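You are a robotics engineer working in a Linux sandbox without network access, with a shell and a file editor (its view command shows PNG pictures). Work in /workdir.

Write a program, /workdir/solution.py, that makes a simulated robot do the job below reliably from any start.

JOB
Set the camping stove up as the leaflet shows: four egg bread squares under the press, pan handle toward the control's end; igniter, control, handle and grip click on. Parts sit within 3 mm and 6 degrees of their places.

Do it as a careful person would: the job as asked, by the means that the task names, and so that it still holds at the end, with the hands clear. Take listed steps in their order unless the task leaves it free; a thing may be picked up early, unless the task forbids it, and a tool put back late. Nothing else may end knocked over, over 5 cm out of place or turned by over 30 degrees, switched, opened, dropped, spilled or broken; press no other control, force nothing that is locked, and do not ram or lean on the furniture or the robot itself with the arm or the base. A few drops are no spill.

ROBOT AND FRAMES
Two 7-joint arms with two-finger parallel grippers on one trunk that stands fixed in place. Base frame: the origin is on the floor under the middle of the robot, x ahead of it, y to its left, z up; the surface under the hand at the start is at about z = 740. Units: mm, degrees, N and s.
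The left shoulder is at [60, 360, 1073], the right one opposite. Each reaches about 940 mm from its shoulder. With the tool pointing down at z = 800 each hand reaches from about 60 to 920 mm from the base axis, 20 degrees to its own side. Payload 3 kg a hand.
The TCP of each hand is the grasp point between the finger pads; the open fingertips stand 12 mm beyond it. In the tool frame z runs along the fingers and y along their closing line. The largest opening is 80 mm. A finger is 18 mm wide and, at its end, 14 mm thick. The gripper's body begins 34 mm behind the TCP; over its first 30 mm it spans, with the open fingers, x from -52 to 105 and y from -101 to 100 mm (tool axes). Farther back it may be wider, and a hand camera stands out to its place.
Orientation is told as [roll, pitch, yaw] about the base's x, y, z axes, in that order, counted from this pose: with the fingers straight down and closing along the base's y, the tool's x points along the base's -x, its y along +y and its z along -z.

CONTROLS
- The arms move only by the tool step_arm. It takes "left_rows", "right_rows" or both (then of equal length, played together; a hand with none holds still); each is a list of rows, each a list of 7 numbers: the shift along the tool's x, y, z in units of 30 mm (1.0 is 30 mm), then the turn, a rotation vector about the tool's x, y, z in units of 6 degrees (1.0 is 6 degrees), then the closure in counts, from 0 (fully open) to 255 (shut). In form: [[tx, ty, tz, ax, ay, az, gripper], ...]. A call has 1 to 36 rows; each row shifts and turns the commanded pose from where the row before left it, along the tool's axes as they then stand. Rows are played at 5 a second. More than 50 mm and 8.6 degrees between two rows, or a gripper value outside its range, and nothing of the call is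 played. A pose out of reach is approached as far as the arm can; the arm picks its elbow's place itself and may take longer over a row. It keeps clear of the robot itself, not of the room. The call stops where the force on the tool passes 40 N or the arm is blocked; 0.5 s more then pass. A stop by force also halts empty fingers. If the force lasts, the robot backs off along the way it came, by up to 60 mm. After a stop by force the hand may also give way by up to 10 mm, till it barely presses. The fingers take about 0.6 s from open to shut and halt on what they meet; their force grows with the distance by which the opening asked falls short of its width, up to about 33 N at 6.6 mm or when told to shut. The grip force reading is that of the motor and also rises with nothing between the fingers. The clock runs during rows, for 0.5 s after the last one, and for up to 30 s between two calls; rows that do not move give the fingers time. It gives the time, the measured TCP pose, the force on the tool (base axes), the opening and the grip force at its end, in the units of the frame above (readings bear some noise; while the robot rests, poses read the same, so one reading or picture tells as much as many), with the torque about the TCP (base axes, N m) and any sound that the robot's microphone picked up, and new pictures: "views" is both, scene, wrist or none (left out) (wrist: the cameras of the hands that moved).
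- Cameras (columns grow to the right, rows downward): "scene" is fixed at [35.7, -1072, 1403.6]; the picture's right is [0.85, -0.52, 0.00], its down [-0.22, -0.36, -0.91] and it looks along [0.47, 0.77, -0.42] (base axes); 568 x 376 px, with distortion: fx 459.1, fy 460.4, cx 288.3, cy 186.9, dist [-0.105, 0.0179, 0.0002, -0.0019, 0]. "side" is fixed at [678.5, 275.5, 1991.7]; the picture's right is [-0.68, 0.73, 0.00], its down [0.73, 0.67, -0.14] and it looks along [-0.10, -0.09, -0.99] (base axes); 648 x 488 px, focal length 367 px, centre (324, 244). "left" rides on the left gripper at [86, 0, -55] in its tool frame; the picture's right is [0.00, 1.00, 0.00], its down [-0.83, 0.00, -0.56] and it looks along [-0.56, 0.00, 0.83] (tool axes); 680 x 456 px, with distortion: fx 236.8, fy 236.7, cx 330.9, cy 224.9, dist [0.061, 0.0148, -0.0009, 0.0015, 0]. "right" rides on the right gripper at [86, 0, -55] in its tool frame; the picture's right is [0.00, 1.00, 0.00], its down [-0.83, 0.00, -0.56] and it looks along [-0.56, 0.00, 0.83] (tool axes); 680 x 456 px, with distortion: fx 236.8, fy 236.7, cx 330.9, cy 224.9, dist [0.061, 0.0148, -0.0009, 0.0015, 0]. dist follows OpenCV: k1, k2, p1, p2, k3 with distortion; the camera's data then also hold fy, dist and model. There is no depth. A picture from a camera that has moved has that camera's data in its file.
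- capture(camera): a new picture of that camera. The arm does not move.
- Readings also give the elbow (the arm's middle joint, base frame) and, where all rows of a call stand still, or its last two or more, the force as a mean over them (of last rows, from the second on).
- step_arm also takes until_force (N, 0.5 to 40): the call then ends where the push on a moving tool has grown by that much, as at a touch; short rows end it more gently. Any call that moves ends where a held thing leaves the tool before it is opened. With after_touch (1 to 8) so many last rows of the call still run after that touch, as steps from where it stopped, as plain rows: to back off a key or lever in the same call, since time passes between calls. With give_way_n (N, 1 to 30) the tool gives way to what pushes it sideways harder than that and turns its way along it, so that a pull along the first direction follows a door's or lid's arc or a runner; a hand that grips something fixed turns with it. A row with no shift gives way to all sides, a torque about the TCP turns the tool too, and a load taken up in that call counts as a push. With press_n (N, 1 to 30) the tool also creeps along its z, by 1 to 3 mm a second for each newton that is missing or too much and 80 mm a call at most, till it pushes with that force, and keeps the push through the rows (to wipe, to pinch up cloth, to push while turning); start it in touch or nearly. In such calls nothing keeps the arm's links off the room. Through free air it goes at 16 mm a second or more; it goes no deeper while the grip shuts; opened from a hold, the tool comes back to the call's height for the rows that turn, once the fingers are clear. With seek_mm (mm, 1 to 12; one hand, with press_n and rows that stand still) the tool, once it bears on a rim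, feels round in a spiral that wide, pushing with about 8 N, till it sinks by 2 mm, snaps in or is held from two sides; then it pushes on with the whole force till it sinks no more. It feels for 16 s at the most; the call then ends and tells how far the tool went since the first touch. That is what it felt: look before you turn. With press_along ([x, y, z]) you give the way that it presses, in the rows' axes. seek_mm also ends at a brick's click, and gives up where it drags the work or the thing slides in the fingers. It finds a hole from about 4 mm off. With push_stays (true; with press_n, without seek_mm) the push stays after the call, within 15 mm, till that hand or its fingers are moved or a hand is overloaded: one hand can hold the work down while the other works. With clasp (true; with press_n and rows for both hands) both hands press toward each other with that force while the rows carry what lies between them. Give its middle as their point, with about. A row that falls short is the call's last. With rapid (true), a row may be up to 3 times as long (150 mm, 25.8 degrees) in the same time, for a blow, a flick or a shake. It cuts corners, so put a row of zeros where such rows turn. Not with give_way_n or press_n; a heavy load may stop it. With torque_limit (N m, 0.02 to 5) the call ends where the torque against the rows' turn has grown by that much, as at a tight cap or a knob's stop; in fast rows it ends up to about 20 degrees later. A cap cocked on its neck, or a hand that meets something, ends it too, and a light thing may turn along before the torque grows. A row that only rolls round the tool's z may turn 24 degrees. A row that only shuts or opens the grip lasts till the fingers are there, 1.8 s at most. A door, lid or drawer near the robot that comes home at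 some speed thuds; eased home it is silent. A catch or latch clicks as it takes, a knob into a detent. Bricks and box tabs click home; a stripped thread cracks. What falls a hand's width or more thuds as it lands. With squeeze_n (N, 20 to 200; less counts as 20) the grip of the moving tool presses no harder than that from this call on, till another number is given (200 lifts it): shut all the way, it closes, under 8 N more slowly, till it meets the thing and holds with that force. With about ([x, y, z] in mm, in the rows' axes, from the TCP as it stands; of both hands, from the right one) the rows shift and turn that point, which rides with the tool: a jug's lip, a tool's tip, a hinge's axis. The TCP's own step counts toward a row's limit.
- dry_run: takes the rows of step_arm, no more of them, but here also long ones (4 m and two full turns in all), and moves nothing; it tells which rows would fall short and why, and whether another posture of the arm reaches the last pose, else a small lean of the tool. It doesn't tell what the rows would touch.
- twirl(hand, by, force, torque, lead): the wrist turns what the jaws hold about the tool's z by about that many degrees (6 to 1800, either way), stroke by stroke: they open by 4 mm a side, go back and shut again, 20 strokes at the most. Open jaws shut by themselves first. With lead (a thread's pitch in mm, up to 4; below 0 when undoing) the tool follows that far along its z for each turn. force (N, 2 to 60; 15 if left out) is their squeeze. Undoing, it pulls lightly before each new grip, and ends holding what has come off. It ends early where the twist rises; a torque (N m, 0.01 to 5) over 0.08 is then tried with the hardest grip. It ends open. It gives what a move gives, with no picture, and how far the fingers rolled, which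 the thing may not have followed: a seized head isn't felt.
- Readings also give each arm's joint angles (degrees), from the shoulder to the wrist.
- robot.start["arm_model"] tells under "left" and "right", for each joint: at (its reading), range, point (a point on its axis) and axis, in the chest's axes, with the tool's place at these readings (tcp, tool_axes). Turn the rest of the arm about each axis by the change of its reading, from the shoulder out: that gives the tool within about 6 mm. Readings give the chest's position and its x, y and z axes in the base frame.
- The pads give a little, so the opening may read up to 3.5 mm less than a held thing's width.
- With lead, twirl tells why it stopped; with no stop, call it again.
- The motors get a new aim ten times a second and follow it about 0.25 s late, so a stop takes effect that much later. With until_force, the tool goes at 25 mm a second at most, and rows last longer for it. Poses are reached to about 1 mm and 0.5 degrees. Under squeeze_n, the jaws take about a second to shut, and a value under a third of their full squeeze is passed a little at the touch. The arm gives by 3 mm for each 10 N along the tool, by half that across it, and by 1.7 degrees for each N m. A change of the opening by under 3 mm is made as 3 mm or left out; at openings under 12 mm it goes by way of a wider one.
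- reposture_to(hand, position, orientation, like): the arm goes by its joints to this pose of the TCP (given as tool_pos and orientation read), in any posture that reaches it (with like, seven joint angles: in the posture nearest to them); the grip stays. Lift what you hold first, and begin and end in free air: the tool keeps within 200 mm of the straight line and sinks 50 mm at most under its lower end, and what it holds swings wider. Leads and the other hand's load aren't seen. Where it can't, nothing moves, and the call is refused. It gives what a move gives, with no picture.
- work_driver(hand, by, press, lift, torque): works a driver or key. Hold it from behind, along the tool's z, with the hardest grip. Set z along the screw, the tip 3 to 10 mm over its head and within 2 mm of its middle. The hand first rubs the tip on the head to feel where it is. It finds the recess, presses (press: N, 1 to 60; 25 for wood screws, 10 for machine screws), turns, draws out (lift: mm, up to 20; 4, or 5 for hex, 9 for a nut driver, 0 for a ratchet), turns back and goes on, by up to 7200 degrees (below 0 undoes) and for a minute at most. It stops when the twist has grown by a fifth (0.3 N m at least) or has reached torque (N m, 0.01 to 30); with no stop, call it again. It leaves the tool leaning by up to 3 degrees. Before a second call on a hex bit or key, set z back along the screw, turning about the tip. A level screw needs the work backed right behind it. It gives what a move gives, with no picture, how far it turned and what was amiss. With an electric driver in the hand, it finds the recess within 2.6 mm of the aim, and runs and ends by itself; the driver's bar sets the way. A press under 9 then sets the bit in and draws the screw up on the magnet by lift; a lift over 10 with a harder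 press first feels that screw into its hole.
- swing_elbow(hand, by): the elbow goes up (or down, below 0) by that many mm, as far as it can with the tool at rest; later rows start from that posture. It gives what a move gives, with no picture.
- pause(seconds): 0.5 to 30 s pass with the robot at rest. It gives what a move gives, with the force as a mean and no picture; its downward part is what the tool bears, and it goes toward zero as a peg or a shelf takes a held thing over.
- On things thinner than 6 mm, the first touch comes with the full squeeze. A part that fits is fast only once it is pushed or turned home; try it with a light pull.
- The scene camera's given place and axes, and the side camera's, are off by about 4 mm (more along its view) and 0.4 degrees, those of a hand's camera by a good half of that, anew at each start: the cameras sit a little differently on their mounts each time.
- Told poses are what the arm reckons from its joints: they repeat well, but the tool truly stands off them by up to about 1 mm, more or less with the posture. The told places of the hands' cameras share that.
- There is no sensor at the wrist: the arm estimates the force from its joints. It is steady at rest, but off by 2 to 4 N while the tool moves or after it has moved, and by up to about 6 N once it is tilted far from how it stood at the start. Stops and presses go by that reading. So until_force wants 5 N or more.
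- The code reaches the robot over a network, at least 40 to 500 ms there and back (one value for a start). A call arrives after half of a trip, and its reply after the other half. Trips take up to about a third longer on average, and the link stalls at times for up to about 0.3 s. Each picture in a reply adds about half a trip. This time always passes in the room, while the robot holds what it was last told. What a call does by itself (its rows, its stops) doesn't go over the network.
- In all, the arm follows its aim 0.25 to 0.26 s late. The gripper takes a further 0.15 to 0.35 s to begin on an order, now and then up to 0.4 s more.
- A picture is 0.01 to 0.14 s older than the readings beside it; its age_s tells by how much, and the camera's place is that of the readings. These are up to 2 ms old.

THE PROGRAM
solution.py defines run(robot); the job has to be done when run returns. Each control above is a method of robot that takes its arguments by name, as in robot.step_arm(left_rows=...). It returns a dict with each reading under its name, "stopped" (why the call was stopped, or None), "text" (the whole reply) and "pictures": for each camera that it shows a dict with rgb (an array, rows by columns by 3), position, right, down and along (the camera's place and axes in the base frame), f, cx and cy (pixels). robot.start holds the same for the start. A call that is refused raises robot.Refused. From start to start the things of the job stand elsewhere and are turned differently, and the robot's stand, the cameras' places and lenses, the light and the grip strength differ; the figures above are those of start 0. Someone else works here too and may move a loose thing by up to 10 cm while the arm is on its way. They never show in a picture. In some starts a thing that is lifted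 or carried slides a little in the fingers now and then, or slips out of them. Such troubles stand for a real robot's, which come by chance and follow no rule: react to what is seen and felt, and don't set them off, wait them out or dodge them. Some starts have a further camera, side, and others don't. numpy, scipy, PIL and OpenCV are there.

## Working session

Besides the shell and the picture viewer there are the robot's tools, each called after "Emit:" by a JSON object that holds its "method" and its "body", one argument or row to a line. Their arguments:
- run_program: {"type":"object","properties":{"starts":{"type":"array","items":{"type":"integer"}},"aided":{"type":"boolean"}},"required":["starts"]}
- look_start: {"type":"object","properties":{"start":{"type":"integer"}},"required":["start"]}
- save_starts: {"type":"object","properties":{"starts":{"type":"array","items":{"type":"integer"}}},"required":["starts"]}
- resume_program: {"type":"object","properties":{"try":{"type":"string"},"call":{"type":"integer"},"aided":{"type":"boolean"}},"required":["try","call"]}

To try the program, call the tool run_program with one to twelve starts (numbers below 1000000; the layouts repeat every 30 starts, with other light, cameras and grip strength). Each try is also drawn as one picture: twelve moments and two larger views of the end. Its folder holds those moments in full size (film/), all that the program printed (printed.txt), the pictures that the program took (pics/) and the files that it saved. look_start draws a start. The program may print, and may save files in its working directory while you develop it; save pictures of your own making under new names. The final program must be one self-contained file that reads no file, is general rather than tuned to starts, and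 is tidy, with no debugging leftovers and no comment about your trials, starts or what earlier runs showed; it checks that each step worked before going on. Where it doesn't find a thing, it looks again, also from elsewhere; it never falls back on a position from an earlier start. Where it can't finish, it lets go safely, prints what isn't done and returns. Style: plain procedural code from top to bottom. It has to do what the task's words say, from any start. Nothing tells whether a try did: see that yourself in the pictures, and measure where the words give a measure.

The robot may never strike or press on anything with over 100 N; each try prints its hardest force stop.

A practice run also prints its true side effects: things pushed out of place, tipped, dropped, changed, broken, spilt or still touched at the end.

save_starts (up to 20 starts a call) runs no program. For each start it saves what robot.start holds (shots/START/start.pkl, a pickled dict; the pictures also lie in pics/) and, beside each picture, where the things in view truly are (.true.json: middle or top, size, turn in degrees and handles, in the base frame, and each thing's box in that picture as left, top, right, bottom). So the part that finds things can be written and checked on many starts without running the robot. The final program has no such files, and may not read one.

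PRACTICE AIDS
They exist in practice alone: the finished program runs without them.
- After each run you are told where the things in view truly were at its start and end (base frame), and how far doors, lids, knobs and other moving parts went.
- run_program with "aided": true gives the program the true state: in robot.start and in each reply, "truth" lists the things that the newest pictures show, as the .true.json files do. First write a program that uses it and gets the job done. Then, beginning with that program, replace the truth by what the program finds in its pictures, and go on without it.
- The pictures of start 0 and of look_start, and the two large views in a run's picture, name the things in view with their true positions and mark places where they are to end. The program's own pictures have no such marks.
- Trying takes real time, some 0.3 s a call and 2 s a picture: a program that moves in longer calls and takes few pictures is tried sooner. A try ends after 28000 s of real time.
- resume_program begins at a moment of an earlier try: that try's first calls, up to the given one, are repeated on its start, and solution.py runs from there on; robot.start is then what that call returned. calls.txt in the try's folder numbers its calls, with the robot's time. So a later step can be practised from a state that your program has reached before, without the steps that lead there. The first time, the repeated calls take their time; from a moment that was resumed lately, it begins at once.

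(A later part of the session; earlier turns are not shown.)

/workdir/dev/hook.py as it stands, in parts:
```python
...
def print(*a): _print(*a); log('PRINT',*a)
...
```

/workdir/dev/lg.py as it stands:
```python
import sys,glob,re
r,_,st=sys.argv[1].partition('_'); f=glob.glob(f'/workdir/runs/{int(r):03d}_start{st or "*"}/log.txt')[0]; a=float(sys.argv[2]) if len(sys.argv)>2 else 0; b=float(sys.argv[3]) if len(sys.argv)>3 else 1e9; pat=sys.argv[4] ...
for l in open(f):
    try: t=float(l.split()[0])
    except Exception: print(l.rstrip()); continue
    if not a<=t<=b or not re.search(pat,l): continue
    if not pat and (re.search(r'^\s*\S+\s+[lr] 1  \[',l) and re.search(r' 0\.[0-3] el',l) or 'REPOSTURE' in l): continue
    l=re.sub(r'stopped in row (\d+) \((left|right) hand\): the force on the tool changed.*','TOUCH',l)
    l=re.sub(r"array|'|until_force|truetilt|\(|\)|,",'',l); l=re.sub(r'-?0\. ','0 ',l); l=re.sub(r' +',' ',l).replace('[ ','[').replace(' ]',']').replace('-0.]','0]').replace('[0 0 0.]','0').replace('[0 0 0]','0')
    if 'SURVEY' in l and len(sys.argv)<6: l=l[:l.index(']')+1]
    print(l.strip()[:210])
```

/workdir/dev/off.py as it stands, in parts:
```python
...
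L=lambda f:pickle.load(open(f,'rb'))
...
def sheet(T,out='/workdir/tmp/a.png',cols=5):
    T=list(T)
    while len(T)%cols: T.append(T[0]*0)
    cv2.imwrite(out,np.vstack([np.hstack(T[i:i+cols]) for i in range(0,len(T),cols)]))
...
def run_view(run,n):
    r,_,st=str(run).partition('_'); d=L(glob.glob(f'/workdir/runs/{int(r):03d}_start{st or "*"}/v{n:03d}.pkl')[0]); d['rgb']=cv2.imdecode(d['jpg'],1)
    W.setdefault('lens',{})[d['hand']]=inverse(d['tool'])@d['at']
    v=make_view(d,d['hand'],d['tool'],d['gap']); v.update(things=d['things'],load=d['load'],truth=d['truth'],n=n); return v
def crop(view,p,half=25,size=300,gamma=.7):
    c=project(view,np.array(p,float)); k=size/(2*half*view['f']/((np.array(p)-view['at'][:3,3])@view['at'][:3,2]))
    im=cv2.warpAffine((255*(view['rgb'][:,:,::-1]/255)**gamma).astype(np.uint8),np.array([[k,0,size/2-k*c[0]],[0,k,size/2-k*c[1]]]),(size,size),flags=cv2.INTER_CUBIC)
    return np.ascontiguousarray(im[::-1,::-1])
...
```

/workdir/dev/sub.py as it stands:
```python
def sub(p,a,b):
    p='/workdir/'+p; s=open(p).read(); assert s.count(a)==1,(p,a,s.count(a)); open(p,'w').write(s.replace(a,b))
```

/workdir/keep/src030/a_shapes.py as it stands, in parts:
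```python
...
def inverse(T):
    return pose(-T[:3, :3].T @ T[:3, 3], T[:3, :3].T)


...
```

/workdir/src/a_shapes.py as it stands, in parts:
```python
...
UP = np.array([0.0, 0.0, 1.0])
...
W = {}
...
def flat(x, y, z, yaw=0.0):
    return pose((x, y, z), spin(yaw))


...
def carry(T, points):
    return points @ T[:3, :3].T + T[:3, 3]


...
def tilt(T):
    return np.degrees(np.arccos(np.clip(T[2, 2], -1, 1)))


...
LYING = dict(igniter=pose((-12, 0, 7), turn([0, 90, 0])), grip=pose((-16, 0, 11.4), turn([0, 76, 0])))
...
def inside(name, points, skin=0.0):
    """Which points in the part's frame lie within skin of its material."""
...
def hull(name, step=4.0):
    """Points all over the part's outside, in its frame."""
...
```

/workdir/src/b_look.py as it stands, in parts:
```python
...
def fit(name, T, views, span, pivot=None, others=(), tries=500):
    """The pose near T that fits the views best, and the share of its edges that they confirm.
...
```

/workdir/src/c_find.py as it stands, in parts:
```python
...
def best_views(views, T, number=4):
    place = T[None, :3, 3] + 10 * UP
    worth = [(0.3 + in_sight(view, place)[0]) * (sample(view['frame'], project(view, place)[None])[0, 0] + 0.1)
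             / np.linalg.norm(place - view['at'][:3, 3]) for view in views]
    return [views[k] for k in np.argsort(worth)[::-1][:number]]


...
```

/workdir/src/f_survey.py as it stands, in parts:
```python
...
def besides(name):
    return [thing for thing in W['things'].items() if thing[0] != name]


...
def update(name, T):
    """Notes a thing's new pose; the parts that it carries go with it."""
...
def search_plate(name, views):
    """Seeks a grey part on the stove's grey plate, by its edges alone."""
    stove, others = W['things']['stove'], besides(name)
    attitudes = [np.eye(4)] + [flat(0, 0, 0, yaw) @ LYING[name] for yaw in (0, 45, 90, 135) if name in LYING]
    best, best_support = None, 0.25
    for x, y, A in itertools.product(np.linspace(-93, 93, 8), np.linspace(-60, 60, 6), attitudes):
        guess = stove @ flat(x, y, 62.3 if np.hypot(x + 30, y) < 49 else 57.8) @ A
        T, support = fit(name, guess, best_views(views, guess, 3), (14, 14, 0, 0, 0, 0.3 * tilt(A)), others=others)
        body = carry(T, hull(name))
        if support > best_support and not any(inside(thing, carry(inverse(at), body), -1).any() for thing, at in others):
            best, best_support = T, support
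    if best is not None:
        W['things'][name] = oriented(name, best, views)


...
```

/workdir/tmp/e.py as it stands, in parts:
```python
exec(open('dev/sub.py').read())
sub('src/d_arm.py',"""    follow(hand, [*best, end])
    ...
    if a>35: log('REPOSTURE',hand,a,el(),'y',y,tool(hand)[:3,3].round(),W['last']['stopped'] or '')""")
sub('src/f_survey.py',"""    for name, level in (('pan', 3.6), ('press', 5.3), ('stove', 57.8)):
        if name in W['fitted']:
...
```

Emit:
{"method": "run_program", "body": {
  "starts": [2,3,4,10],
  "aided": true
}}

```text
start 2: the program ran to its end; ended at 975 s after 558 calls; force stops 0; side effects: none; picture: runs/031_start2/film.png
truly, at the start (base frame, mm): camping stove middle [628.0, 64.0, 778.0], turned -97.0 degrees; drip bowl middle [497.0, 525.0, 747.0], turned 179.0 degrees; burner base middle [472.0, -188.0, 751.0], turned -107.0 degrees; flame ring middle [711.0, -296.0, 745.0], turned -79.0 degrees; flame cover middle [722.0, -201.0, 747.0], turned -95.0 degrees; pot stand middle [858.0, 495.0, 763.0], turned -99.0 degrees; griddle pan middle [577.0, 318.0, 756.0], turned -177.0 degrees; egg bread square middle [806.0, 148.0, 749.0], turned -83.0 degrees; egg bread square middle [805.0, -67.0, 749.0], turned 74.0 degrees; egg bread square middle [794.0, 55.0, 749.0], turned -88.0 degrees; egg bread square middle [606.0, -179.0, 749.0], turned 13.0 degrees; bread press middle [817.0, 313.0, 757.0], turned -85.0 degrees; igniter middle [741.0, -114.0, 747.0], turned 61.0 degrees; gas control middle [933.0, -282.0, 750.0], turned -36.0 degrees; griddle handle middle [438.0, 117.0, 748.0], turned 89.0 degrees; press grip middle [791.0, -233.0, 753.0], turned 93.0 degrees
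truly, at the end (base frame, mm): camping stove middle [626.0, 64.0, 778.0], turned -97.0 degrees; drip bowl middle [623.0, 95.0, 805.0], turned 112.0 degrees; burner base middle [623.0, 95.0, 813.0], turned -38.0 degrees; flame ring middle [624.0, 95.0, 825.0], turned -176.0 degrees; pot stand middle [622.0, 94.0, 824.0], turned -5.0 degrees; griddle pan middle [622.0, 80.0, 864.0], turned -97.0 degrees; bread press middle [624.0, 96.0, 887.0], turned -7.0 degrees; igniter middle [583.0, 100.0, 814.0], turned 132.0 degrees; gas control middle [554.0, -16.0, 809.0], turned -96.0 degrees; griddle handle middle [606.0, -54.0, 878.0], turned -97.0 degrees; press grip middle [624.0, 96.0, 905.0], turned 72.0 degrees; camping stove leaflet middle [950.0, 0.0, 873.0], turned -90.0 degrees
control: it is no longer where it was
withdrawing: there is no free way for the right hand
withdrawing: there is no free way for the right hand
withdrawing: there is no free way for the right hand
The stove is set up.
TRUE MISFIT bowl 0.5, base 0.5, ring 1.3, cover 0.5, stand 0.9/2, pan 2.2/0, bread 3.0/0, bread 2.0/0, bread 4.0/-1, bread 4.3/0, press 1.9/0, igniter 0.5, control 0.3/1, handle 2.5/0, grip 1.9

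start 3: the program ran to its end; ended at 1136 s after 549 calls; force stops 1, the hardest at 54 N; side effects: none; picture: runs/031_start3/film.png
truly, at the start (base frame, mm): camping stove middle [652.0, 58.0, 778.0], turned -90.0 degrees; drip bowl middle [635.0, 526.0, 747.0], turned -99.0 degrees; burner base middle [552.0, -148.0, 751.0], turned -51.0 degrees; flame ring middle [451.0, -23.0, 745.0], turned -36.0 degrees; flame cover middle [761.0, -190.0, 747.0], turned -98.0 degrees; pot stand middle [839.0, 508.0, 763.0], turned -90.0 degrees; griddle pan middle [565.0, 311.0, 756.0], turned 168.0 degrees; egg bread square middle [802.0, 175.0, 749.0], turned -84.0 degrees; egg bread square middle [795.0, 94.0, 749.0], turned -83.0 degrees; egg bread square middle [802.0, 19.0, 749.0], turned -87.0 degrees; egg bread square middle [800.0, -113.0, 749.0], turned -99.0 degrees; bread press middle [792.0, 320.0, 757.0], turned 75.0 degrees; igniter middle [450.0, -232.0, 747.0], turned 119.0 degrees; gas control middle [786.0, -309.0, 750.0], turned 123.0 degrees; griddle handle middle [696.0, -241.0, 748.0], turned 93.0 degrees; press grip middle [892.0, -299.0, 753.0], turned -9.0 degrees
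truly, at the end (base frame, mm): camping stove middle [650.0, 58.0, 778.0], turned -90.0 degrees; drip bowl middle [644.0, 88.0, 805.0], turned -129.0 degrees; burner base middle [643.0, 88.0, 813.0], turned -97.0 degrees; flame ring middle [643.0, 89.0, 825.0], turned -60.0 degrees; pot stand middle [644.0, 87.0, 824.0], turned 0.0 degrees; griddle pan middle [644.0, 71.0, 864.0], turned -90.0 degrees; egg bread square middle [680.0, 49.0, 861.0], turned 90.0 degrees; egg bread square middle [605.0, 50.0, 861.0], turned 180.0 degrees; egg bread square middle [607.0, 125.0, 861.0], turned -90.0 degrees; bread press middle [643.0, 86.0, 887.0], turned 90.0 degrees; gas control middle [589.0, -30.0, 809.0], turned -90.0 degrees; griddle handle middle [644.0, -64.0, 878.0], turned -90.0 degrees; press grip middle [643.0, 86.0, 905.0], turned -114.0 degrees; white hen egg middle [575.0, -447.0, 775.0], turned -90.0 degrees; brown hen egg middle [575.0, -535.0, 775.0], turned -90.0 degrees
press: the fingers met something on their way down
The stove is set up.
TRUE MISFIT bowl 1.0, base 0.0, ring 1.0, cover 2.2, stand 1.4/0, pan 1.1/0, bread 1.5/-0, bread 0.7/0, bread 0.6/-0, bread 1.7/0, press 2.0/-0, igniter 0.0, control 1.0/0, handle 1.1/0, grip 2.0

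start 4: the program ran to its end; ended at 553 s after 247 calls; force stops 0; side effects: none; picture: runs/031_start4/film.png
truly, at the start (base frame, mm): camping stove middle [606.0, 56.0, 778.0], turned -97.0 degrees; drip bowl middle [615.0, 510.0, 747.0], turned 74.0 degrees; burner base middle [707.0, -199.0, 751.0], turned 67.0 degrees; flame ring middle [538.0, -198.0, 745.0], turned -11.0 degrees; flame cover middle [935.0, -267.0, 747.0], turned 68.0 degrees; pot stand middle [910.0, 535.0, 763.0], turned 29.0 degrees; griddle pan middle [636.0, 295.0, 756.0], turned 0.0 degrees; egg bread square middle [789.0, 182.0, 749.0], turned 25.0 degrees; egg bread square middle [785.0, 103.0, 749.0], turned -88.0 degrees; egg bread square middle [803.0, 17.0, 749.0], turned -79.0 degrees; egg bread square middle [773.0, -55.0, 749.0], turned -79.0 degrees; bread press middle [847.0, 332.0, 757.0], turned 74.0 degrees; igniter middle [801.0, -240.0, 747.0], turned 137.0 degrees; gas control middle [696.0, -296.0, 750.0], turned -117.0 degrees; griddle handle middle [547.0, -121.0, 748.0], turned -12.0 degrees; press grip middle [804.0, -165.0, 753.0], turned -126.0 degrees
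truly, at the end (base frame, mm): camping stove middle [606.0, 56.0, 778.0], turned -97.0 degrees; drip bowl middle [615.0, 510.0, 747.0], turned 74.0 degrees; burner base middle [707.0, -199.0, 751.0], turned 67.0 degrees; flame ring middle [538.0, -198.0, 745.0], turned -11.0 degrees; flame cover middle [935.0, -267.0, 747.0], turned 68.0 degrees; pot stand middle [910.0, 535.0, 763.0], turned 29.0 degrees; griddle pan middle [636.0, 295.0, 756.0], turned 0.0 degrees; egg bread square middle [789.0, 182.0, 749.0], turned 25.0 degrees; egg bread square middle [785.0, 103.0, 749.0], turned -88.0 degrees; egg bread square middle [803.0, 17.0, 749.0], turned -79.0 degrees; egg bread square middle [773.0, -55.0, 749.0], turned -79.0 degrees; bread press middle [847.0, 332.0, 757.0], turned 74.0 degrees; igniter middle [642.0, -35.0, 810.0], turned -56.0 degrees; gas control middle [696.0, -296.0, 750.0], turned -117.0 degrees; griddle handle middle [547.0, -121.0, 748.0], turned -12.0 degrees; press grip middle [804.0, -165.0, 753.0], turned -126.0 degrees
igniter: it is no longer in the hand
igniter: it is nowhere to be seen
igniter: it is nowhere to be seen
igniter: it is nowhere to be seen
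igniter: it is nowhere to be seen
gave up (dev limit)
TRUE MISFIT bowl 423.5 dz-58, base 304.1 dz-62, ring 291.9 dz-80, cover 485.3 dz-86, stand 543.6/36 dz-61, pan 209.0/97 dz-108, bread 157.4/32 dz-112, bread 141.3/9 dz-112, bread 169.8/18 dz-112, bread 169.9/18 dz-112, press 346.2/-9 dz-130, igniter 149.1 dz-4, control 316.9/-20 dz-59, handle 135.5/85 dz-130, grip 322.2 dz-152

start 10: the program ran to its end; ended at 1008 s after 547 calls; force stops 0; side effects: none; picture: runs/031_start10/film.png
truly, at the start (base frame, mm): camping stove middle [632.0, 78.0, 778.0], turned -89.0 degrees; drip bowl middle [547.0, 510.0, 747.0], turned -90.0 degrees; burner base middle [558.0, -218.0, 751.0], turned -58.0 degrees; flame ring middle [392.0, -53.0, 745.0], turned -48.0 degrees; flame cover middle [700.0, -285.0, 747.0], turned -84.0 degrees; pot stand middle [854.0, 511.0, 763.0], turned -88.0 degrees; griddle pan middle [637.0, 295.0, 756.0], turned 0.0 degrees; egg bread square middle [779.0, 135.0, 749.0], turned -99.0 degrees; egg bread square middle [582.0, -126.0, 749.0], turned -93.0 degrees; egg bread square middle [701.0, -201.0, 749.0], turned 157.0 degrees; egg bread square middle [794.0, -19.0, 749.0], turned -172.0 degrees; bread press middle [823.0, 329.0, 757.0], turned -86.0 degrees; igniter middle [493.0, 51.0, 747.0], turned 29.0 degrees; gas control middle [776.0, -85.0, 750.0], turned -89.0 degrees; griddle handle middle [881.0, -284.0, 748.0], turned -142.0 degrees; press grip middle [772.0, -193.0, 753.0], turned 164.0 degrees
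truly, at the end (base frame, mm): camping stove middle [632.0, 78.0, 778.0], turned -89.0 degrees; drip bowl middle [625.0, 107.0, 805.0], turned -149.0 degrees; burner base middle [625.0, 107.0, 813.0], turned -162.0 degrees; pot stand middle [625.0, 106.0, 824.0], turned 2.0 degrees; griddle pan middle [626.0, 90.0, 864.0], turned -89.0 degrees; egg bread square middle [588.0, 69.0, 861.0], turned 92.0 degrees; egg bread square middle [586.0, 143.0, 861.0], turned -178.0 degrees; egg bread square middle [665.0, 71.0, 861.0], turned 92.0 degrees; bread press middle [625.0, 107.0, 887.0], turned 1.0 degrees; igniter middle [584.0, 107.0, 814.0], turned 161.0 degrees; gas control middle [572.0, -12.0, 809.0], turned -88.0 degrees; griddle handle middle [629.0, -44.0, 878.0], turned -89.0 degrees; press grip middle [625.0, 107.0, 905.0], turned 136.0 degrees; white hen egg middle [575.0, -447.0, 775.0], turned -90.0 degrees; brown hen egg middle [575.0, -535.0, 775.0], turned -90.0 degrees; white hen egg middle [635.0, -447.0, 775.0], turned -90.0 degrees
bread 1: the jaws did not close on it
bread 2: the jaws did not close on it
The stove is set up.
TRUE MISFIT bowl 1.0, base 1.0, ring 1.8, cover 1.0, stand 1.9/1, pan 1.8/0, bread 1.3/0, bread 0.8/1, bread 1.8/1, bread 2.3/1, press 1.0/0, igniter 0.5, control 1.0/1, handle 1.9/0, grip 1.0
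```

```bash
cd /workdir; grep -h END runs/031*/log.txt; python3 dev/lg.py 31_2 0 2000 'PRINT|MISFIT|DRAG|SURVEY|fit (pan|stove)' | cut -c1-120
```

```text
1007.5 END real 1485 cpu 60
 973.8 END real 1486 cpu 64
1134.9 END real 1667 cpu 58
 532.6 END real 737 cpu 160
30.4 SURVEY missing []
113.7 fit stove v [15] s=0.64 d [0.1 -0.9 0] 0 | err [-0.4 0.1] z 0.0 yaw -0.1 0
124.0 DRAG control right [917.3 -294.5 764.8 2.2 -23.9 -80] [-59.1 10.3 0]
135.5 PRINT control: it is no longer where it was
174.1 SURVEY missing []
174.1 DRAG control right [917. -294. 765.8 2.1 -23.9 -80] [-59.1 10.3 0]
268.1 fit stove v [30] s=0.60 d [-0.2 0.1 0] [0 0 -0.1] | err [-0.7 1.1] z 0.0 yaw -0.1 0
351.7 fit stove v [35] s=0.51 d [0.1 0.2 0] 0 | err [-0.6 1.3] z 0.0 yaw -0.1 0
358.1 fit stove v [36] s=0.57 d [-0.2 -1. 0] [0 0 -0.4] | err [-0.8 0.2] z 0.0 yaw -0.5 0
358.1 MISFIT bowl -0.3 0.3 0.0
379.3 fit stove v [38] s=0.58 d [1.2 -0.1 0] [0 0 0.3] | err [0.4 0.2] z 0.0 yaw -0.2 0
403.6 fit stove v [39] s=0.62 d [-1.7 0.6 0] [0 0 0.5] | err [0.7 0.8] z 0.0 yaw 0.3 0
403.6 MISFIT base -1.1 -2.3 0.0
431.4 fit stove v [41] s=0.70 d [-0.4 -0.9 0] 0 | err [0.3 -0.1] z 0.0 yaw 0.3 0
438.2 fit stove v [42] s=0.71 d [-0.2 0.2 0] [0 0 0.1] | err [0 0.1] z 0.0 yaw 0.4 0
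438.2 MISFIT ring -0.6 0.1 0.0
458.6 fit stove v [44] s=0.69 d [-0.1 0.1 0] [0 0 0.1] | err [-0.1 0.2] z 0.0 yaw 0.5 0
465.2 fit stove v [45] s=0.71 d [0 0.1 0] 0 | err [-0.1 0.3] z 0.0 yaw 0.5 0
465.2 MISFIT cover -0.7 -0.3 0.0
501.5 fit stove v [47] s=0.67 d [0.1 0.7 0] [0 0 0.5] | err [0 1.] z 0.0 yaw 1.0 0
508.3 fit stove v [48] s=0.63 d [0.3 0 0] [0 0 0.1] | err [0.3 1.1] z 0.0 yaw 1.1 0
508.3 MISFIT stand 1.2 -0.2 0.7
515.9 fit pan v [49] s=0.69 d [-0.1 0 0] [0 0 -0.2] | err [-0.4 0.6] z 0.0 yaw -0.0 0
528.7 fit pan v [50] s=0.66 d [-0.1 0.4 0.8] [-0.6 1.7 0.1] | err [-0.2 0.7] z 1.7 yaw -0.4 0
528.7 fit pan v [50] s=0.66 d [0.6 -0.2 -0.5] [-0.8 0.9 -0.1] | err [0.4 0.1] z 0.3 yaw -0.6 0
528.7 fit stove v [50] s=0.79 d [0.5 -0.2 0] [0 0 -0.6] | err [0.7 0.8] z 0.0 yaw 0.4 0
543.0 fit stove v [51] s=0.63 d [0.3 1.2 0] 0 | err [1. 2.] z 0.0 yaw 0.5 0
543.0 fit pan v [51] s=0.64 d [-0.9 0.4 0] [0 0 0.3] | err [-0.5 0.4] z 0.0 yaw 0.7 0
543.0 MISFIT pan 0.9 -1.1 0.3
581.5 fit pan v [53] s=0.69 d [0.3 0.3 0] [0 0 -0.2] | err [-0.3 0.8] z 0.0 yaw 0.5 0
595.3 fit pan v [54] s=0.66 d [0.3 -0.1 0] [0 0 -0.1] | err [0 0.6] z 0.0 yaw 0.4 0
617.3 fit stove v [55] s=0.65 d [-0.4 -0.6 0] [0 0 -0.2] | err [0.6 1.4] z 0.0 yaw 0.3 0
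617.3 fit pan v [55] s=0.60 d [-0.7 0 0] [0 0 1.1] | err [0.3 0] z -0.0 yaw 0.3 0
617.3 MISFIT pan 0.8 -1.2 1.1
650.5 fit stove v [56] s=0.70 d [0.3 0.5 0] 0 | err [0.9 1.9] z 0.0 yaw 0.3 0
650.5 fit pan v [56] s=0.66 d [0.8 -0.1 0] [0 0 -0.1] | err [0.2 0.1] z -0.0 yaw 0.1 0
650.5 MISFIT pan -0.0 0.8 -0.1
685.2 fit pan v [58] s=0.59 d [-0.4 1.6 0] [0 0 -0.3] | err [-0.2 1.7] z -0.0 yaw -0.2 0
691.6 fit pan v [59] s=0.54 d [0.2 -0.3 0] [0 0 -0.2] | err [-0.1 1.4] z -0.0 yaw -0.4 0
691.6 MISFIT bread 1 4.9 -0.0 -0.2
701.5 fit pan v [60] s=0.55 d [-0.6 -0.9 0] [0 0 0.2] | err [-0.7 0.5] z -0.0 yaw -0.3 0
701.5 MISFIT bread 1 -1.6 0.1 -0.2
733.0 fit pan v [62] s=0.57 d [-0.1 0 0] [0 0 0.1] | err [-0.8 0.5] z -0.0 yaw -0.2 0
739.4 fit pan v [63] s=0.59 d [0.6 0.1 0] [0 0 0.3] | err [-0.2 0.6] z -0.0 yaw 0.1 0
739.4 MISFIT bread 2 5.1 -2.0 -0.2
749.4 fit pan v [64] s=0.62 d [-0.2 -0.5 0] 0 | err [-0.3 0.1] z -0.0 yaw 0.1 0
749.4 MISFIT bread 2 -1.2 -1.9 0.1
762.0 fit pan v [65] s=0.72 d [0.6 -0.4 0] [0 0 -0.1] | err [0.3 -0.3] z -0.0 yaw 0.1 0
762.0 MISFIT bread 2 -1.7 -0.2 0.1
809.1 fit pan v [67] s=0.67 d [-0.1 1.1 0] [0 0 -0.2] | err [0.1 0.8] z -0.0 yaw -0.2 0
815.7 fit pan v [68] s=0.70 d [0.2 0 0] 0 | err [0.3 0.8] z -0.0 yaw -0.1 0
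815.7 MISFIT bread 3 -1.4 2.7 -0.9
825.2 fit pan v [69] s=0.71 d [0 0.2 0] 0 | err [0.3 1.] z -0.0 yaw -0.1 0
825.2 MISFIT bread 3 -1.0 -0.3 -0.8
849.5 fit pan v [71] s=0.69 d [-0.9 -0.6 0] [0 0 0.2] | err [-0.6 0.4] z -0.0 yaw 0.1 0
855.9 fit pan v [72] s=0.72 d [0 -0.1 0] 0 | err [-0.6 0.3] z -0.0 yaw 0.1 0
855.9 MISFIT bread 4 -3.8 -2.0 0.2
865.9 fit pan v [73] s=0.69 d [0.1 -0.1 0] 0 | err [-0.5 0.2] z -0.0 yaw 0.1 0
865.9 MISFIT bread 4 0.4 -2.5 -0.2
878.2 fit pan v [74] s=0.67 d [0.8 0.6 0] 0 | err [0.3 0.8] z -0.0 yaw 0.1 0
878.2 MISFIT bread 4 0.6 0.4 0.3
910.8 fit pan v [76] s=0.77 d [-0.1 -0.2 0] [0 0 -0.1] | err [0.2 0.6] z -0.0 yaw 0.0 0
922.2 fit pan v [77] s=0.66 d [-0.1 -0.2 0] 0 | err [0.1 0.4] z -0.0 yaw 0.1 0
922.2 MISFIT press 0.4 0.0 0.3
970.8 fit pan v [80] s=0.68 d [0 -0.3 0] 0 | err [0.1 0.1] z -0.0 yaw 0.0 0
970.8 MISFIT press 0.9 -0.2 0.2
973.8 PRINT withdrawing: there is no free way for the right hand
973.8 PRINT withdrawing: there is no free way for the right hand
973.8 PRINT withdrawing: there is no free way for the right hand
973.8 PRINT The stove is set up.
973.8 PRINT TRUE MISFIT bowl 0.5 base 0.5 ring 1.3 cover 0.5 stand 0.9/2 pan 2.2/0 bread 3.0/0 bread 2.0/0 bread 4.0/-1 
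```

```bash
cd /workdir && python3 dev/lg.py 31_4 0 200 | cut -c1-170
```

```text
28.7 pin FLIPPED [0.38 -0.02 0.07 -0.02 0.45 0.01 0.0 0.0]
28.7 SURVEY missing []
28.7 PLAN igniter right layover c38.6 take [798.6 -238.3 756.2 -21. -21.4 135.5] put [406.8 -310 756.2 0 30 0]
53.4 fit igniter v [8] s=0.53 d [0 1.4 0] [0 0 0.9] | err [0.5 -0.1] z 7.0 yaw 0.0 90
53.4 pin same [0.5 0.03]
57.3 r 9 {: 7} [798.5 -236.7 755.8] F [-0.4 -0.6 0.6] gap 30.2 0.1 el4
58.5 r 1 [798.5 -236.7 755.7] F [-0.4 -0.6 0.5] gap 13.0 33.7 el4
71.3 load igniter prior | err [-0.7 -0.4] z 7.0 yaw 0.0 90 gap 13.0
71.3 fit igniter v [9] s=0.33 d [0.3 0 -0.1] 0 | err [-0.3 -0.4] z 6.9 yaw 0.0 90
71.3 fit igniter v [9] s=0.33 d [0.4 0 -0.6] [0 -1.2 0] | err [-0.2 -0.4] z 6.4 yaw 0.0 90
75.0 r 8 {: 5} [406.0 -310.5 755.6] F [0.9 -0.6 1.0] gap 13.0 33.8 el45 TOUCH
77.8 fit igniter v [10] s=0.50 d [-0.6 0.6 0] [0 0 -0.2] | err [-0.1 -0.4] z 8.0 yaw 0.0 90
77.8 pin same [0.52 0.04]
77.8 PLAN igniter right layover c20.2 take [406.7 -309.4 756.2 0.2 42. -0.2] put [647.7 -41.9 814.6 37.9 29.4 127.8]
82.4 fit igniter v [11] s=0.53 d [0.2 0.2 0] 0 | err [0.1 -0.2] z 8.0 yaw 0.0 90
82.4 pin same [0.43 0.01]
86.2 r 8 {: 7} [406.8 -308.8 757.1] F [-0.1 -0.3 0.5] gap 29.9 0.0 el48
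87.3 r 1 [406.8 -308.8 757.1] F [0.0 -0.2 0.4] gap 13.0 33.9 el48
96.4 load igniter prior | err [-0.5 -0.2] z -0.0 yaw 0.0 0 gap 13.0
96.4 fit igniter v [12] s=0.45 d [0.2 0 0] 0 | err [-0.4 -0.2] z -0.0 yaw 0.0 0
96.4 fit igniter v [12] s=0.49 d [0.9 -0.9 -0.3] [2.1 1.6 0] | err [0.7 -1.6] z -0.4 yaw 0.0 0
100.1 r 8 {: 5} [648.1 -42.3 815.0] F [-0.4 -0.3 0.9] gap 13.0 33.8 el42 TOUCH
102.6 fit igniter v [13] s=0.37 d [-0.5 0.5 0] 0 | err [-0.5 -0.2] z -0.2 yaw 0.0 0
102.6 PLAN igniter right final c3.1 take [641.8 -34.1 812.8 -1.9 4.6 22.8] put [562.3 91.5 817. -3.1 3.9 37.8]
110.1 fit igniter v [14] s=0.38 d [0.2 -0.2 0] 0 | err [-0.2 -0.4] z -0.2 yaw 0.0 0
114.0 r 9 {: 7} [642.6 -34.6 812.5] F [-1.2 1.0 -0.1] gap 30.1 0.1 el41
115.2 r 1 [642.6 -34.6 812.5] F [-1.2 1.1 -0.2] gap 13.9 33.7 el41
116.6 r 5 [642.1 -35.0 862.0] F [0.4 0.6 0.0] gap 0.0 26.5 el39 stopped in row 5 right hand: the held thing left the tool; the commanded pose is now the measured one
116.6 load igniter prior | err [-0.5 -0.2] z 49.3 yaw 0.0 0 gap 0.0
116.6 fit igniter v [15] s=0.00 d 0 0 | err [-0.5 -0.2] z 49.3 yaw 0.0 0
116.6 fit igniter v [15] s=0.00 d 0 0 | err [-0.5 -0.2] z 49.3 yaw 0.0 0
116.6 PRINT igniter: it is no longer in the hand
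```

```bash
cd /workdir && python3 dev/lg.py 31_4 116 600 'SURVEY|PRINT' | cut -c1-100; ls runs/031_start4/w*; cat > tmp/b5.py <<'E'
exec(open('/workdir/dev/off.py').read())
w=L('/workdir/runs/031_start4/w028.pkl'); W.update(w); views=[run_view('31_4',n) for n in range(15,29)]
T=flat(642,-35,797.8); S=[]
for v in views:
    r,s=fit('igniter',T,[v],(3,3,0,0,0,0),others=besides('igniter')); print(v['n'],round(np.linalg.norm(v['at'][:3,3]-T[:3,3])),round(s,2),(r-T)[:2,3])
    if s>0: S.append(crop(v,T[:3,3]+12*UP,35,200))
print([v['n'] for v in best_views(views[1:],T,3)],fit('igniter',T,best_views(views[1:],T,3),(14,14,0,0,0,0),others=besides('igniter')))
sheet(S,cols=6)
E
python3 tmp/b5.py
```

```text
116.6 PRINT igniter: it is no longer in the hand
210.7 SURVEY missing [igniter]
210.7 PRINT igniter: it is nowhere to be seen
317.8 SURVEY missing [igniter]
317.8 PRINT igniter: it is nowhere to be seen
424.8 SURVEY missing [igniter]
424.8 PRINT igniter: it is nowhere to be seen
532.6 SURVEY missing [igniter]
532.6 PRINT igniter: it is nowhere to be seen
532.6 PRINT gave up dev limit
532.6 PRINT TRUE MISFIT bowl 423.5 dz-58 base 304.1 dz-62 ring 291.9 dz-80 cover 485.3 dz-86 stand 5
runs/031_start4/w007.pkl
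runs/031_start4/w028.pkl
runs/031_start4/w041.pkl
runs/031_start4/w054.pkl
runs/031_start4/w067.pkl
15 153 0.34 [-0.57 -0.05]
16 488 0.41 [-0.72 -1.09]
17 456 0.0 [0. 0.]
18 300 0.24 [-1.13 -0.49]
19 355 0.29 [-0.92 -0.86]
20 410 0.35 [-1.17  0.51]
21 371 0.45 [-0.94  0.94]
22 475 0.37 [-1.14  1.17]
23 532 0.29 [-0.73 -0.76]
24 307 0.24 [-0.93 -0.11]
25 419 0.0 [0. 0.]
26 401 0.19 [-1.06  0.26]
27 306 0.2 [-0.34 -0.13]
28 323 0.43 [-1.59  0.25]
[18, 27, 24] (array([[  1.  ,   0.  ,   0.  , 640.88],
       [  0.  ,   1.  ,   0.  , -35.43],
       [  0.  ,   0.  ,   1.  , 797.8 ],
       [  0.  ,   0.  ,   0.  ,   1.  ]]), 0.22808612433989095)
```

View /workdir/tmp/a.png

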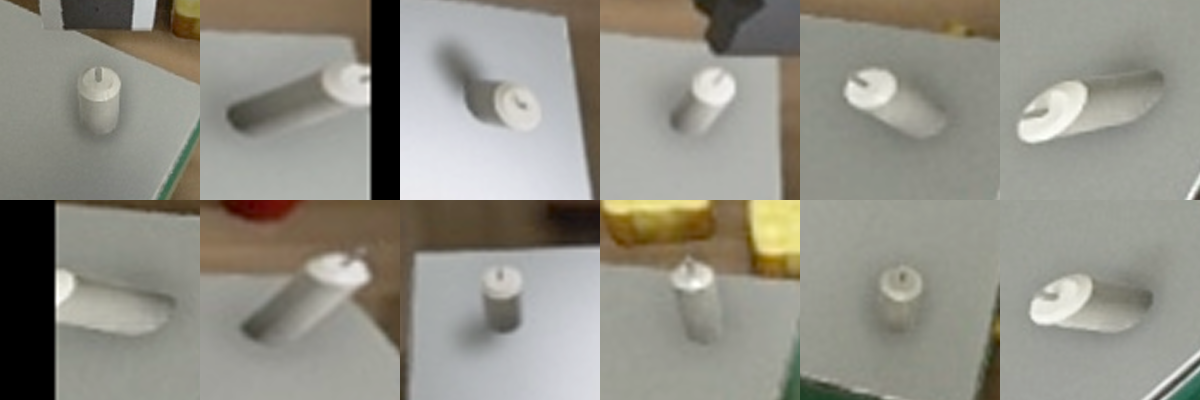

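```bash
cd /workdir && cat > tmp/b6.py <<'E'
exec(open('/workdir/dev/off.py').read())
def trial(wf,run,ns,name,nv):
    w=L(wf); W.update(w); W['things'].pop(name,None); views=[run_view(run,n) for n in ns]
    stove, others = W['things']['stove'], besides(name)
    attitudes = [np.eye(4)] + [flat(0, 0, 0, yaw) @ LYING[name] for yaw in (0, 45, 90, 135) if name in LYING]
    R=[]; t=time.time()
    for x, y, A in itertools.product(np.linspace(-93, 93, 8), np.linspace(-60, 60, 6), attitudes):
        guess = stove @ flat(x, y, 62.3 if np.hypot(x + 30, y) < 49 else 57.8) @ A
        T, support = fit(name, guess, best_views(views, guess, nv), (14, 14, 0, 0, 0, 0.3 * tilt(A)), others=others,tries=300)
        body = carry(T, hull(name))
        if not any(inside(thing, carry(inverse(at), body), -1).any() for thing, at in others): R.append((round(support,2),round(tilt(T)),*(inverse(stove)@T)[:2,3].round()))
    print(run,nv,round(time.time()-t),[tuple(float(a) for a in r) for r in sorted(R)[::-1][:6]])
for nv in (3,7):
    trial('/workdir/runs/031_start4/w028.pkl','31_4',range(16,29),'igniter',nv)
E
python3 tmp/b6.py; python3 dev/lg.py 31_3 0 2000 'PRINT|DRAG|SURVEY|stopped|REPOST' | cut -c1-190 | grep -v "left the tool\|TOUCH" | awk '!/REPOSTURE/ || $5>60'
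```

```text
31_4 3 17 [(0.23, 0.0, 86.0, 54.0), (0.21, 90.0, 103.0, 63.0), (0.21, 90.0, 52.0, 63.0), (0.21, 90.0, -107.0, -89.0), (0.19, 90.0, -27.0, 48.0), (0.19, 90.0, -32.0, 49.0)]
31_4 7 43 [(0.28, 0.0, 85.0, 54.0), (0.24, 0.0, 84.0, 53.0), (0.15, 90.0, 104.0, 64.0), (0.15, 90.0, 88.0, 47.0), (0.15, 90.0, 87.0, 47.0), (0.15, 90.0, -34.0, 26.0)]
33.8 SURVEY missing []
279.6 DRAG grip right [907.7 -292.9 782.7 1.5 -19.9 -96.] [-88.2 17.9 0]
484.7 r 3 {press_n: 12 seek_mm: 5} [642.1 90.8 843.4] F [-0.4 -0.2 -1.3] gap 54.9 30.3 el14 stopped in row 3 right hand: the force on the tool passed its limit at 54 N the readings are from 
501.6 REPOSTURE right 89 66 y -443.1 [400 -371. 1149.]
698.4 REPOSTURE left 98 73 y 453.1 [400 370 1150.]
969.3 PRINT press: the fingers met something on their way down
1007.5 SURVEY missing []
1134.9 PRINT The stove is set up.
1134.9 PRINT TRUE MISFIT bowl 1.0 base 0.0 ring 1.0 cover 2.2 stand 1.4/0 pan 1.1/0 bread 1.5/-0 bread 0.7/0 bread 0.6/-0 bread 1.7/0 press 2.0/-0 igniter 0.0 control 1.0/0 handle 1.1/0 grip
```

```bash
cd /workdir && python3 - <<'E'
exec(open('dev/sub.py').read())
sub('src/f_survey.py',"None, 0.25","None, 0.19")
sub('src/f_survey.py',"""        T, support = fit(name, guess, best_views(views, guess, 3), (14, 14, 0, 0, 0, 0.3 * tilt(A)), others=others)""",
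"""        span = (14, 14, 0, 0, 0, 0.3 * tilt(A))
        T, support = fit(name, guess, best_views(views, guess, 7), span, others=others, tries=300)""")
E
python3 dev/lg.py 31_3 455 495 | cut -c1-170; echo; python3 dev/lg.py 31_3 925 1050 | cut -c1-170
```

```text
457.5 fit cover v [35] s=0.55 d [-0.3 -0.1 0] 0 | err [-0.4 0.1] z 0.0 yaw 0.0 0
462.1 r 9 {: 7} [760.4 -190.2 754.2] F [-0.7 -0.2 0.4] gap 72.0 0.0 el13
464.2 r 1 [760.4 -190.3 754.2] F [-0.9 0.1 0.2] gap 54.9 30.4 el13
471.3 load cover prior | err [-1.2 0.2] z 0.4 yaw 0.0 0 gap 54.9
471.3 fit cover v [36] s=0.59 d [0.4 -0.3 0.3] 0 | err [-0.8 -0.1] z 0.7 yaw 0.0 0
471.3 fit cover v [36] s=0.59 d [0.4 -0.3 0.3] [0 -0.1 0] | err [-0.8 -0.1] z 0.7 yaw 0.0 0
471.3 fit stove v [36] s=0.70 d [-0.3 1.1 0] [0 0 0.3] | err [0.4 -0.2] z 0.0 yaw 0.5 0
475.9 r 9 {: 6} [643.2 88.5 843.6] F [-0.4 -0.6 0.0] gap 54.9 30.1 el15 TOUCH
484.7 r 3 {press_n: 12 seek_mm: 5} [642.1 90.8 843.4] F [-0.4 -0.2 -1.3] gap 54.9 30.3 el14 stopped in row 3 right hand: the force on the tool passed its limit at 54 N th
487.7 fit stove v [37] s=0.71 d [-0.1 -0.3 0] 0 | err [0.3 -0.4] z 0.0 yaw 0.5 0
487.7 fit cover v [37] s=0.70 d [0 2. 0.] 0 | err [-0.9 -0.2] z 0.0 yaw 0.0 0
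487.7 MISFIT cover -2.3 0.1 0.0
487.7 PLAN stand left final c0.2 take [800.7 470.1 785. 0 0 -135.3] put [681.4 49.8 846. 0 0 -44.5]

937.5 load bread 4 prior | err [0.8 -0.5] z 0.1 yaw 0.4 0 gap 47.1
937.5 fit bread 4 v [63] s=0.51 d [-0.3 0 0] 0 | err [0.5 -0.5] z 0.1 yaw 0.4 0
937.5 fit bread 4 v [63] s=0.51 d [-0.7 0 0.1] [0 0.4 0] | err [0.1 -0.5] z 0.2 yaw 0.4 0
937.5 fit pan v [63] s=0.64 d [0 -1. 0.] 0 | err [-0.2 0.1] z -0.0 yaw 0.0 0
942.2 l 9 {: 5} [681.2 54.8 870.8] F [-0.1 -1.0 0.1] gap 47.6 3.4 el19
945.2 fit pan v [64] s=0.65 d [0.3 -0.4 0] [0 0 -0.1] | err [0 -0.3] z -0.0 yaw -0.1 0
945.2 fit bread 4 v [64] s=0.73 d [0 0.2 0] [0 0 -0.2] | err [0.6 -0.2] z -0.4 yaw -0.2 0
945.2 MISFIT bread 4 -5.2 -0.9 -0.1
952.8 l 8 {: 5} [681.7 41.4 870.8] F [-1.2 -2.8 2.4] gap 80.1 0.1 el23
957.2 fit pan v [65] s=0.67 d [-0.8 0.4 0] [0 0 -0.5] | err [-1. 0.1] z -0.0 yaw -0.5 0
957.2 fit bread 4 v [65] s=0.75 d [-0.4 -0.7 0] [0 0 0.4] | err [0.2 -0.1] z -0.4 yaw 0.2 0
957.2 MISFIT bread 4 0.8 -0.2 0.8
957.2 PLAN press left final c0.2 take [792.1 318.9 760 3.6 3.5 -45.3] put [643.4 87.4 889.5 2.5 4.3 -30.5]
964.6 fit press v [66] s=0.66 d [0.2 0.3 0] 0 | err [0.1 -0.6] z 0.0 yaw -0.4 0
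969.3 l 9 {: 7} [792.1 319.2 762.7] F [0.9 -2.5 0.5] gap 38.5 0.1 el15 TOUCH
969.3 PRINT press: the fingers met something on their way down
1007.5 SURVEY missing []
1007.5 PLAN press left final c0.2 take [792.2 319.1 760 3.6 3.5 -45.4] put [642.8 87.3 889.5 2.5 4.3 -30.4]
1031.4 fit press v [74] s=0.67 d [0 0.3 0] [0 0 0.1] | err [0 -0.5] z 0.0 yaw -0.3 0
1036.2 l 9 {: 7} [792.3 319.3 761.8] F [-0.2 -3.0 2.0] gap 39.0 0.1 el2 TOUCH
1037.6 l 1 [792.2 319.3 761.9] F [-0.3 -3.2 1.0] gap 23.4 30.0 el2
1044.6 load press prior | err [-0.6 -1.1] z 0.5 yaw 0.4 0 gap 23.4
1044.6 fit press v [75] s=0.64 d [0.2 0 0.3] [-0.5 0.2 -0.3] | err [-0.4 -1.1] z 0.8 yaw 0.2 0
1044.6 fit press v [75] s=0.62 d [0.2 -0.1 0.7] [-0.1 0.3 -0.2] | err [-0.4 -1.3] z 1.2 yaw 0.2 0
1044.6 fit pan v [75] s=0.79 d [0.8 -0.1 0] [0 0 0.3] | err [-0.6 -0.2] z -0.0 yaw -0.0 0
1049.2 l 8 {: 5} [643.1 85.8 891.8] F [-0.1 -3.4 -3.0] gap 23.4 30.2 el7 TOUCH
```

```bash
cd /workdir && python3 dev/lg.py 31_10 0 2000 'PRINT|DRAG' | cut -c1-150; grep -E '^ *[0-9.]+ +[lr] 1  ' runs/031_start10/log.txt | awk '{for(i=1;i<=NF;i++) if($i=="gap"){g=$(i+1);f=$(i+2)}; s=($0~/left the t/)?"*":""; if(g>40&&g<67&&$1>500) printf "%s:%s/%s%s ",$1,g,f,s} END{print ""}'; python3 dev/lg.py 31_2 123 215 | cut -c1-150;  python3 dev/lg.py 31_2 925 975 | cut -c1-150
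```

```text
191.5 DRAG handle right [920.2 -272.2 771.3 2.2 -23.9 -72.] [-78.5 15.5 0]
554.2 PRINT bread 1: the jaws did not close on it
672.8 PRINT bread 2: the jaws did not close on it
1007.5 PRINT The stove is set up.
1007.5 PRINT TRUE MISFIT bowl 1.0 base 1.0 ring 1.8 cover 1.0 stand 1.9/1 pan 1.8/0 bread 1.3/0 bread 0.8/1 bread 1.8/1 bread 2.3/1 press 1.0/0 ignite
533.7:65.8/0.1 549.4:52.8/0.1 551.9:48.7/0.2 554.2:49.0/0.0 555.0:59.0/0.1 602.2:66.0/0.0 612.4:53.0/0.1 613.4:46.8/2.1 614.2:46.8/1.1 616.0:47.0/2.9 628.8:53.3/0.0 652.6:66.0/0.1 668.0:53.0/0.1 669.2:46.8/1.4 670.5:47.3/0.0 672.8:46.3/0.3 674.0:55.7/0.0 726.8:65.5/0.0 742.3:52.6/0.1 743.6:48.5/0.1 745.4:48.5/0.1 746.6:52.6/0.0 747.6:48.5/0.0 749.4:48.5/0.0 750.6:52.6/0.1 751.6:47.8/0.4 753.4:47.8/0.9 754.4:52.8/0.1 755.6:47.0/0.1 757.4:47.0/0.5 758.6:53.0/0.0 759.8:45.1/0.8* 760.6:45.1/1.2 762.4:45.1/1.4 778.6:53.3/0.1 792.8:66.0/0.1 803.2:53.0/0.2 804.6:47.3/3.4 805.4:47.3/3.1 807.2:47.3/3.1 823.4:53.3/0.0 846.7:66.0/0.0 862.4:53.0/0.0 863.4:46.8/2.0 864.2:47.0/2.2 866.0:47.0/2.2 878.0:52.8/0.0 950.9:49.7/0.1 983.2:42.0/0.0 
124.0 PLAN control None
124.0 DRAG control right [917.3 -294.5 764.8 2.2 -23.9 -80] [-59.1 10.3 0]
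135.5 fit control v [16] s=0.31 d [0.6 -0.3 0] 0 | err [-0.1 0.1] z 0.0 yaw 1.7 0
135.5 PRINT control: it is no longer where it was
174.1 SURVEY missing []
174.1 PLAN control None
174.1 DRAG control right [917. -294. 765.8 2.1 -23.9 -80] [-59.1 10.3 0]
197.2 fit control v [24] s=0.38 d [0.2 0 0] 0 | err [0.1 0.3] z 0.0 yaw 2.9 0
201.1 r 9 {: 7} [908.4 -294.4 785.5] F [2.1 2.6 1.4] gap 27.0 0.0 el21
203.6 r 10 {: 6} [918.0 -294.1 765.7] F [-0.1 2.9 4.9] gap 27.0 0.4 el13
209.2 r 25 {press_n: 7} [860.5 -283.5 765.1] F [2.2 1.6 7.5] gap 27.3 1.6 el30
211.5 fit control v [25] s=0.44 d [4.6 -0.2 0] 0 | err [-0.4 0.4] z 0.0 yaw 0.3 0
211.5 PLAN control right layover c26.9 take [878. -272.3 761.9 13.9 -10.6 -96.2] put [403.3 -57.1 761.9 -8.5 15.3 60]
939.5 fit grip v [78] s=0.46 d [0 -1.1 0] 0 | err [-0.1 0] z 0.0 yaw 0.0 0
943.1 r 8 {: 7} [791.1 -232.4 761.9] F [-0.5 1.2 0.7] gap 49.6 0.0 el1
944.8 r 1 [790.9 -232.6 761.9] F [-0.5 0.8 0.2] gap 31.9 37.2 el1
951.9 load grip prior | err [-0.8 0.3] z -0.4 yaw 0.0 1 gap 31.9
951.9 fit grip v [79] s=0.52 d [0.3 -0.1 0.2] 0 | err [-0.5 0.2] z -0.2 yaw 0.0 1
951.9 fit grip v [79] s=0.51 d [-0.1 -0.1 0.4] [0 0.3 0] | err [-0.9 0.2] z -0.0 yaw 0.0 1
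951.9 fit press v [79] s=0.71 d [-0.1 -0.6 0] [0 0 -0.1] | err [-0.1 -0.2] z -0.5 yaw 0.2 0
955.5 r 8 {: 6} [624.8 96.0 914.8] F [-0.1 0.6 1.4] gap 31.9 37.3 el5 TOUCH
957.2 r 6 {press_n: 10} [624.2 95.8 912.6] F [0.9 1.1 8.8] gap 31.9 37.0 el6
959.0 r 6 {press_n: 15} [623.8 95.4 912.0] F [0.3 1.2 14.9] gap 31.9 37.0 el6
960.7 r 6 {press_n: 20} [624.0 95.5 911.6] F [0.1 0.8 19.7] gap 31.9 37.0 el6
962.5 r 6 {press_n: 25} [624.1 95.9 913.1] F [1.0 -0.9 26.4] gap 31.9 36.9 el6 snap
970.8 fit pan v [80] s=0.68 d [0 -0.3 0] 0 | err [0.1 0.1] z -0.0 yaw 0.0 0
970.8 fit press v [80] s=0.88 d [-0.1 0.1 0] 0 | err [-0.2 -0.4] z -0.5 yaw 0.2 0
970.8 MISFIT press 0.9 -0.2 0.2
973.8 PRINT withdrawing: there is no free way for the right hand
973.8 PRINT withdrawing: there is no free way for the right hand
973.8 PRINT withdrawing: there is no free way for the right hand
973.8 PRINT The stove is set up.
973.8 END real 1486 cpu 64
973.8 PRINT TRUE MISFIT bowl 0.5 base 0.5 ring 1.3 cover 0.5 stand 0.9/2 pan 2.2/0 bread 3.0/0 bread 2.0/0 bread 4.0/-1 bread 4.3/0 press 1.9/0 ignite
```

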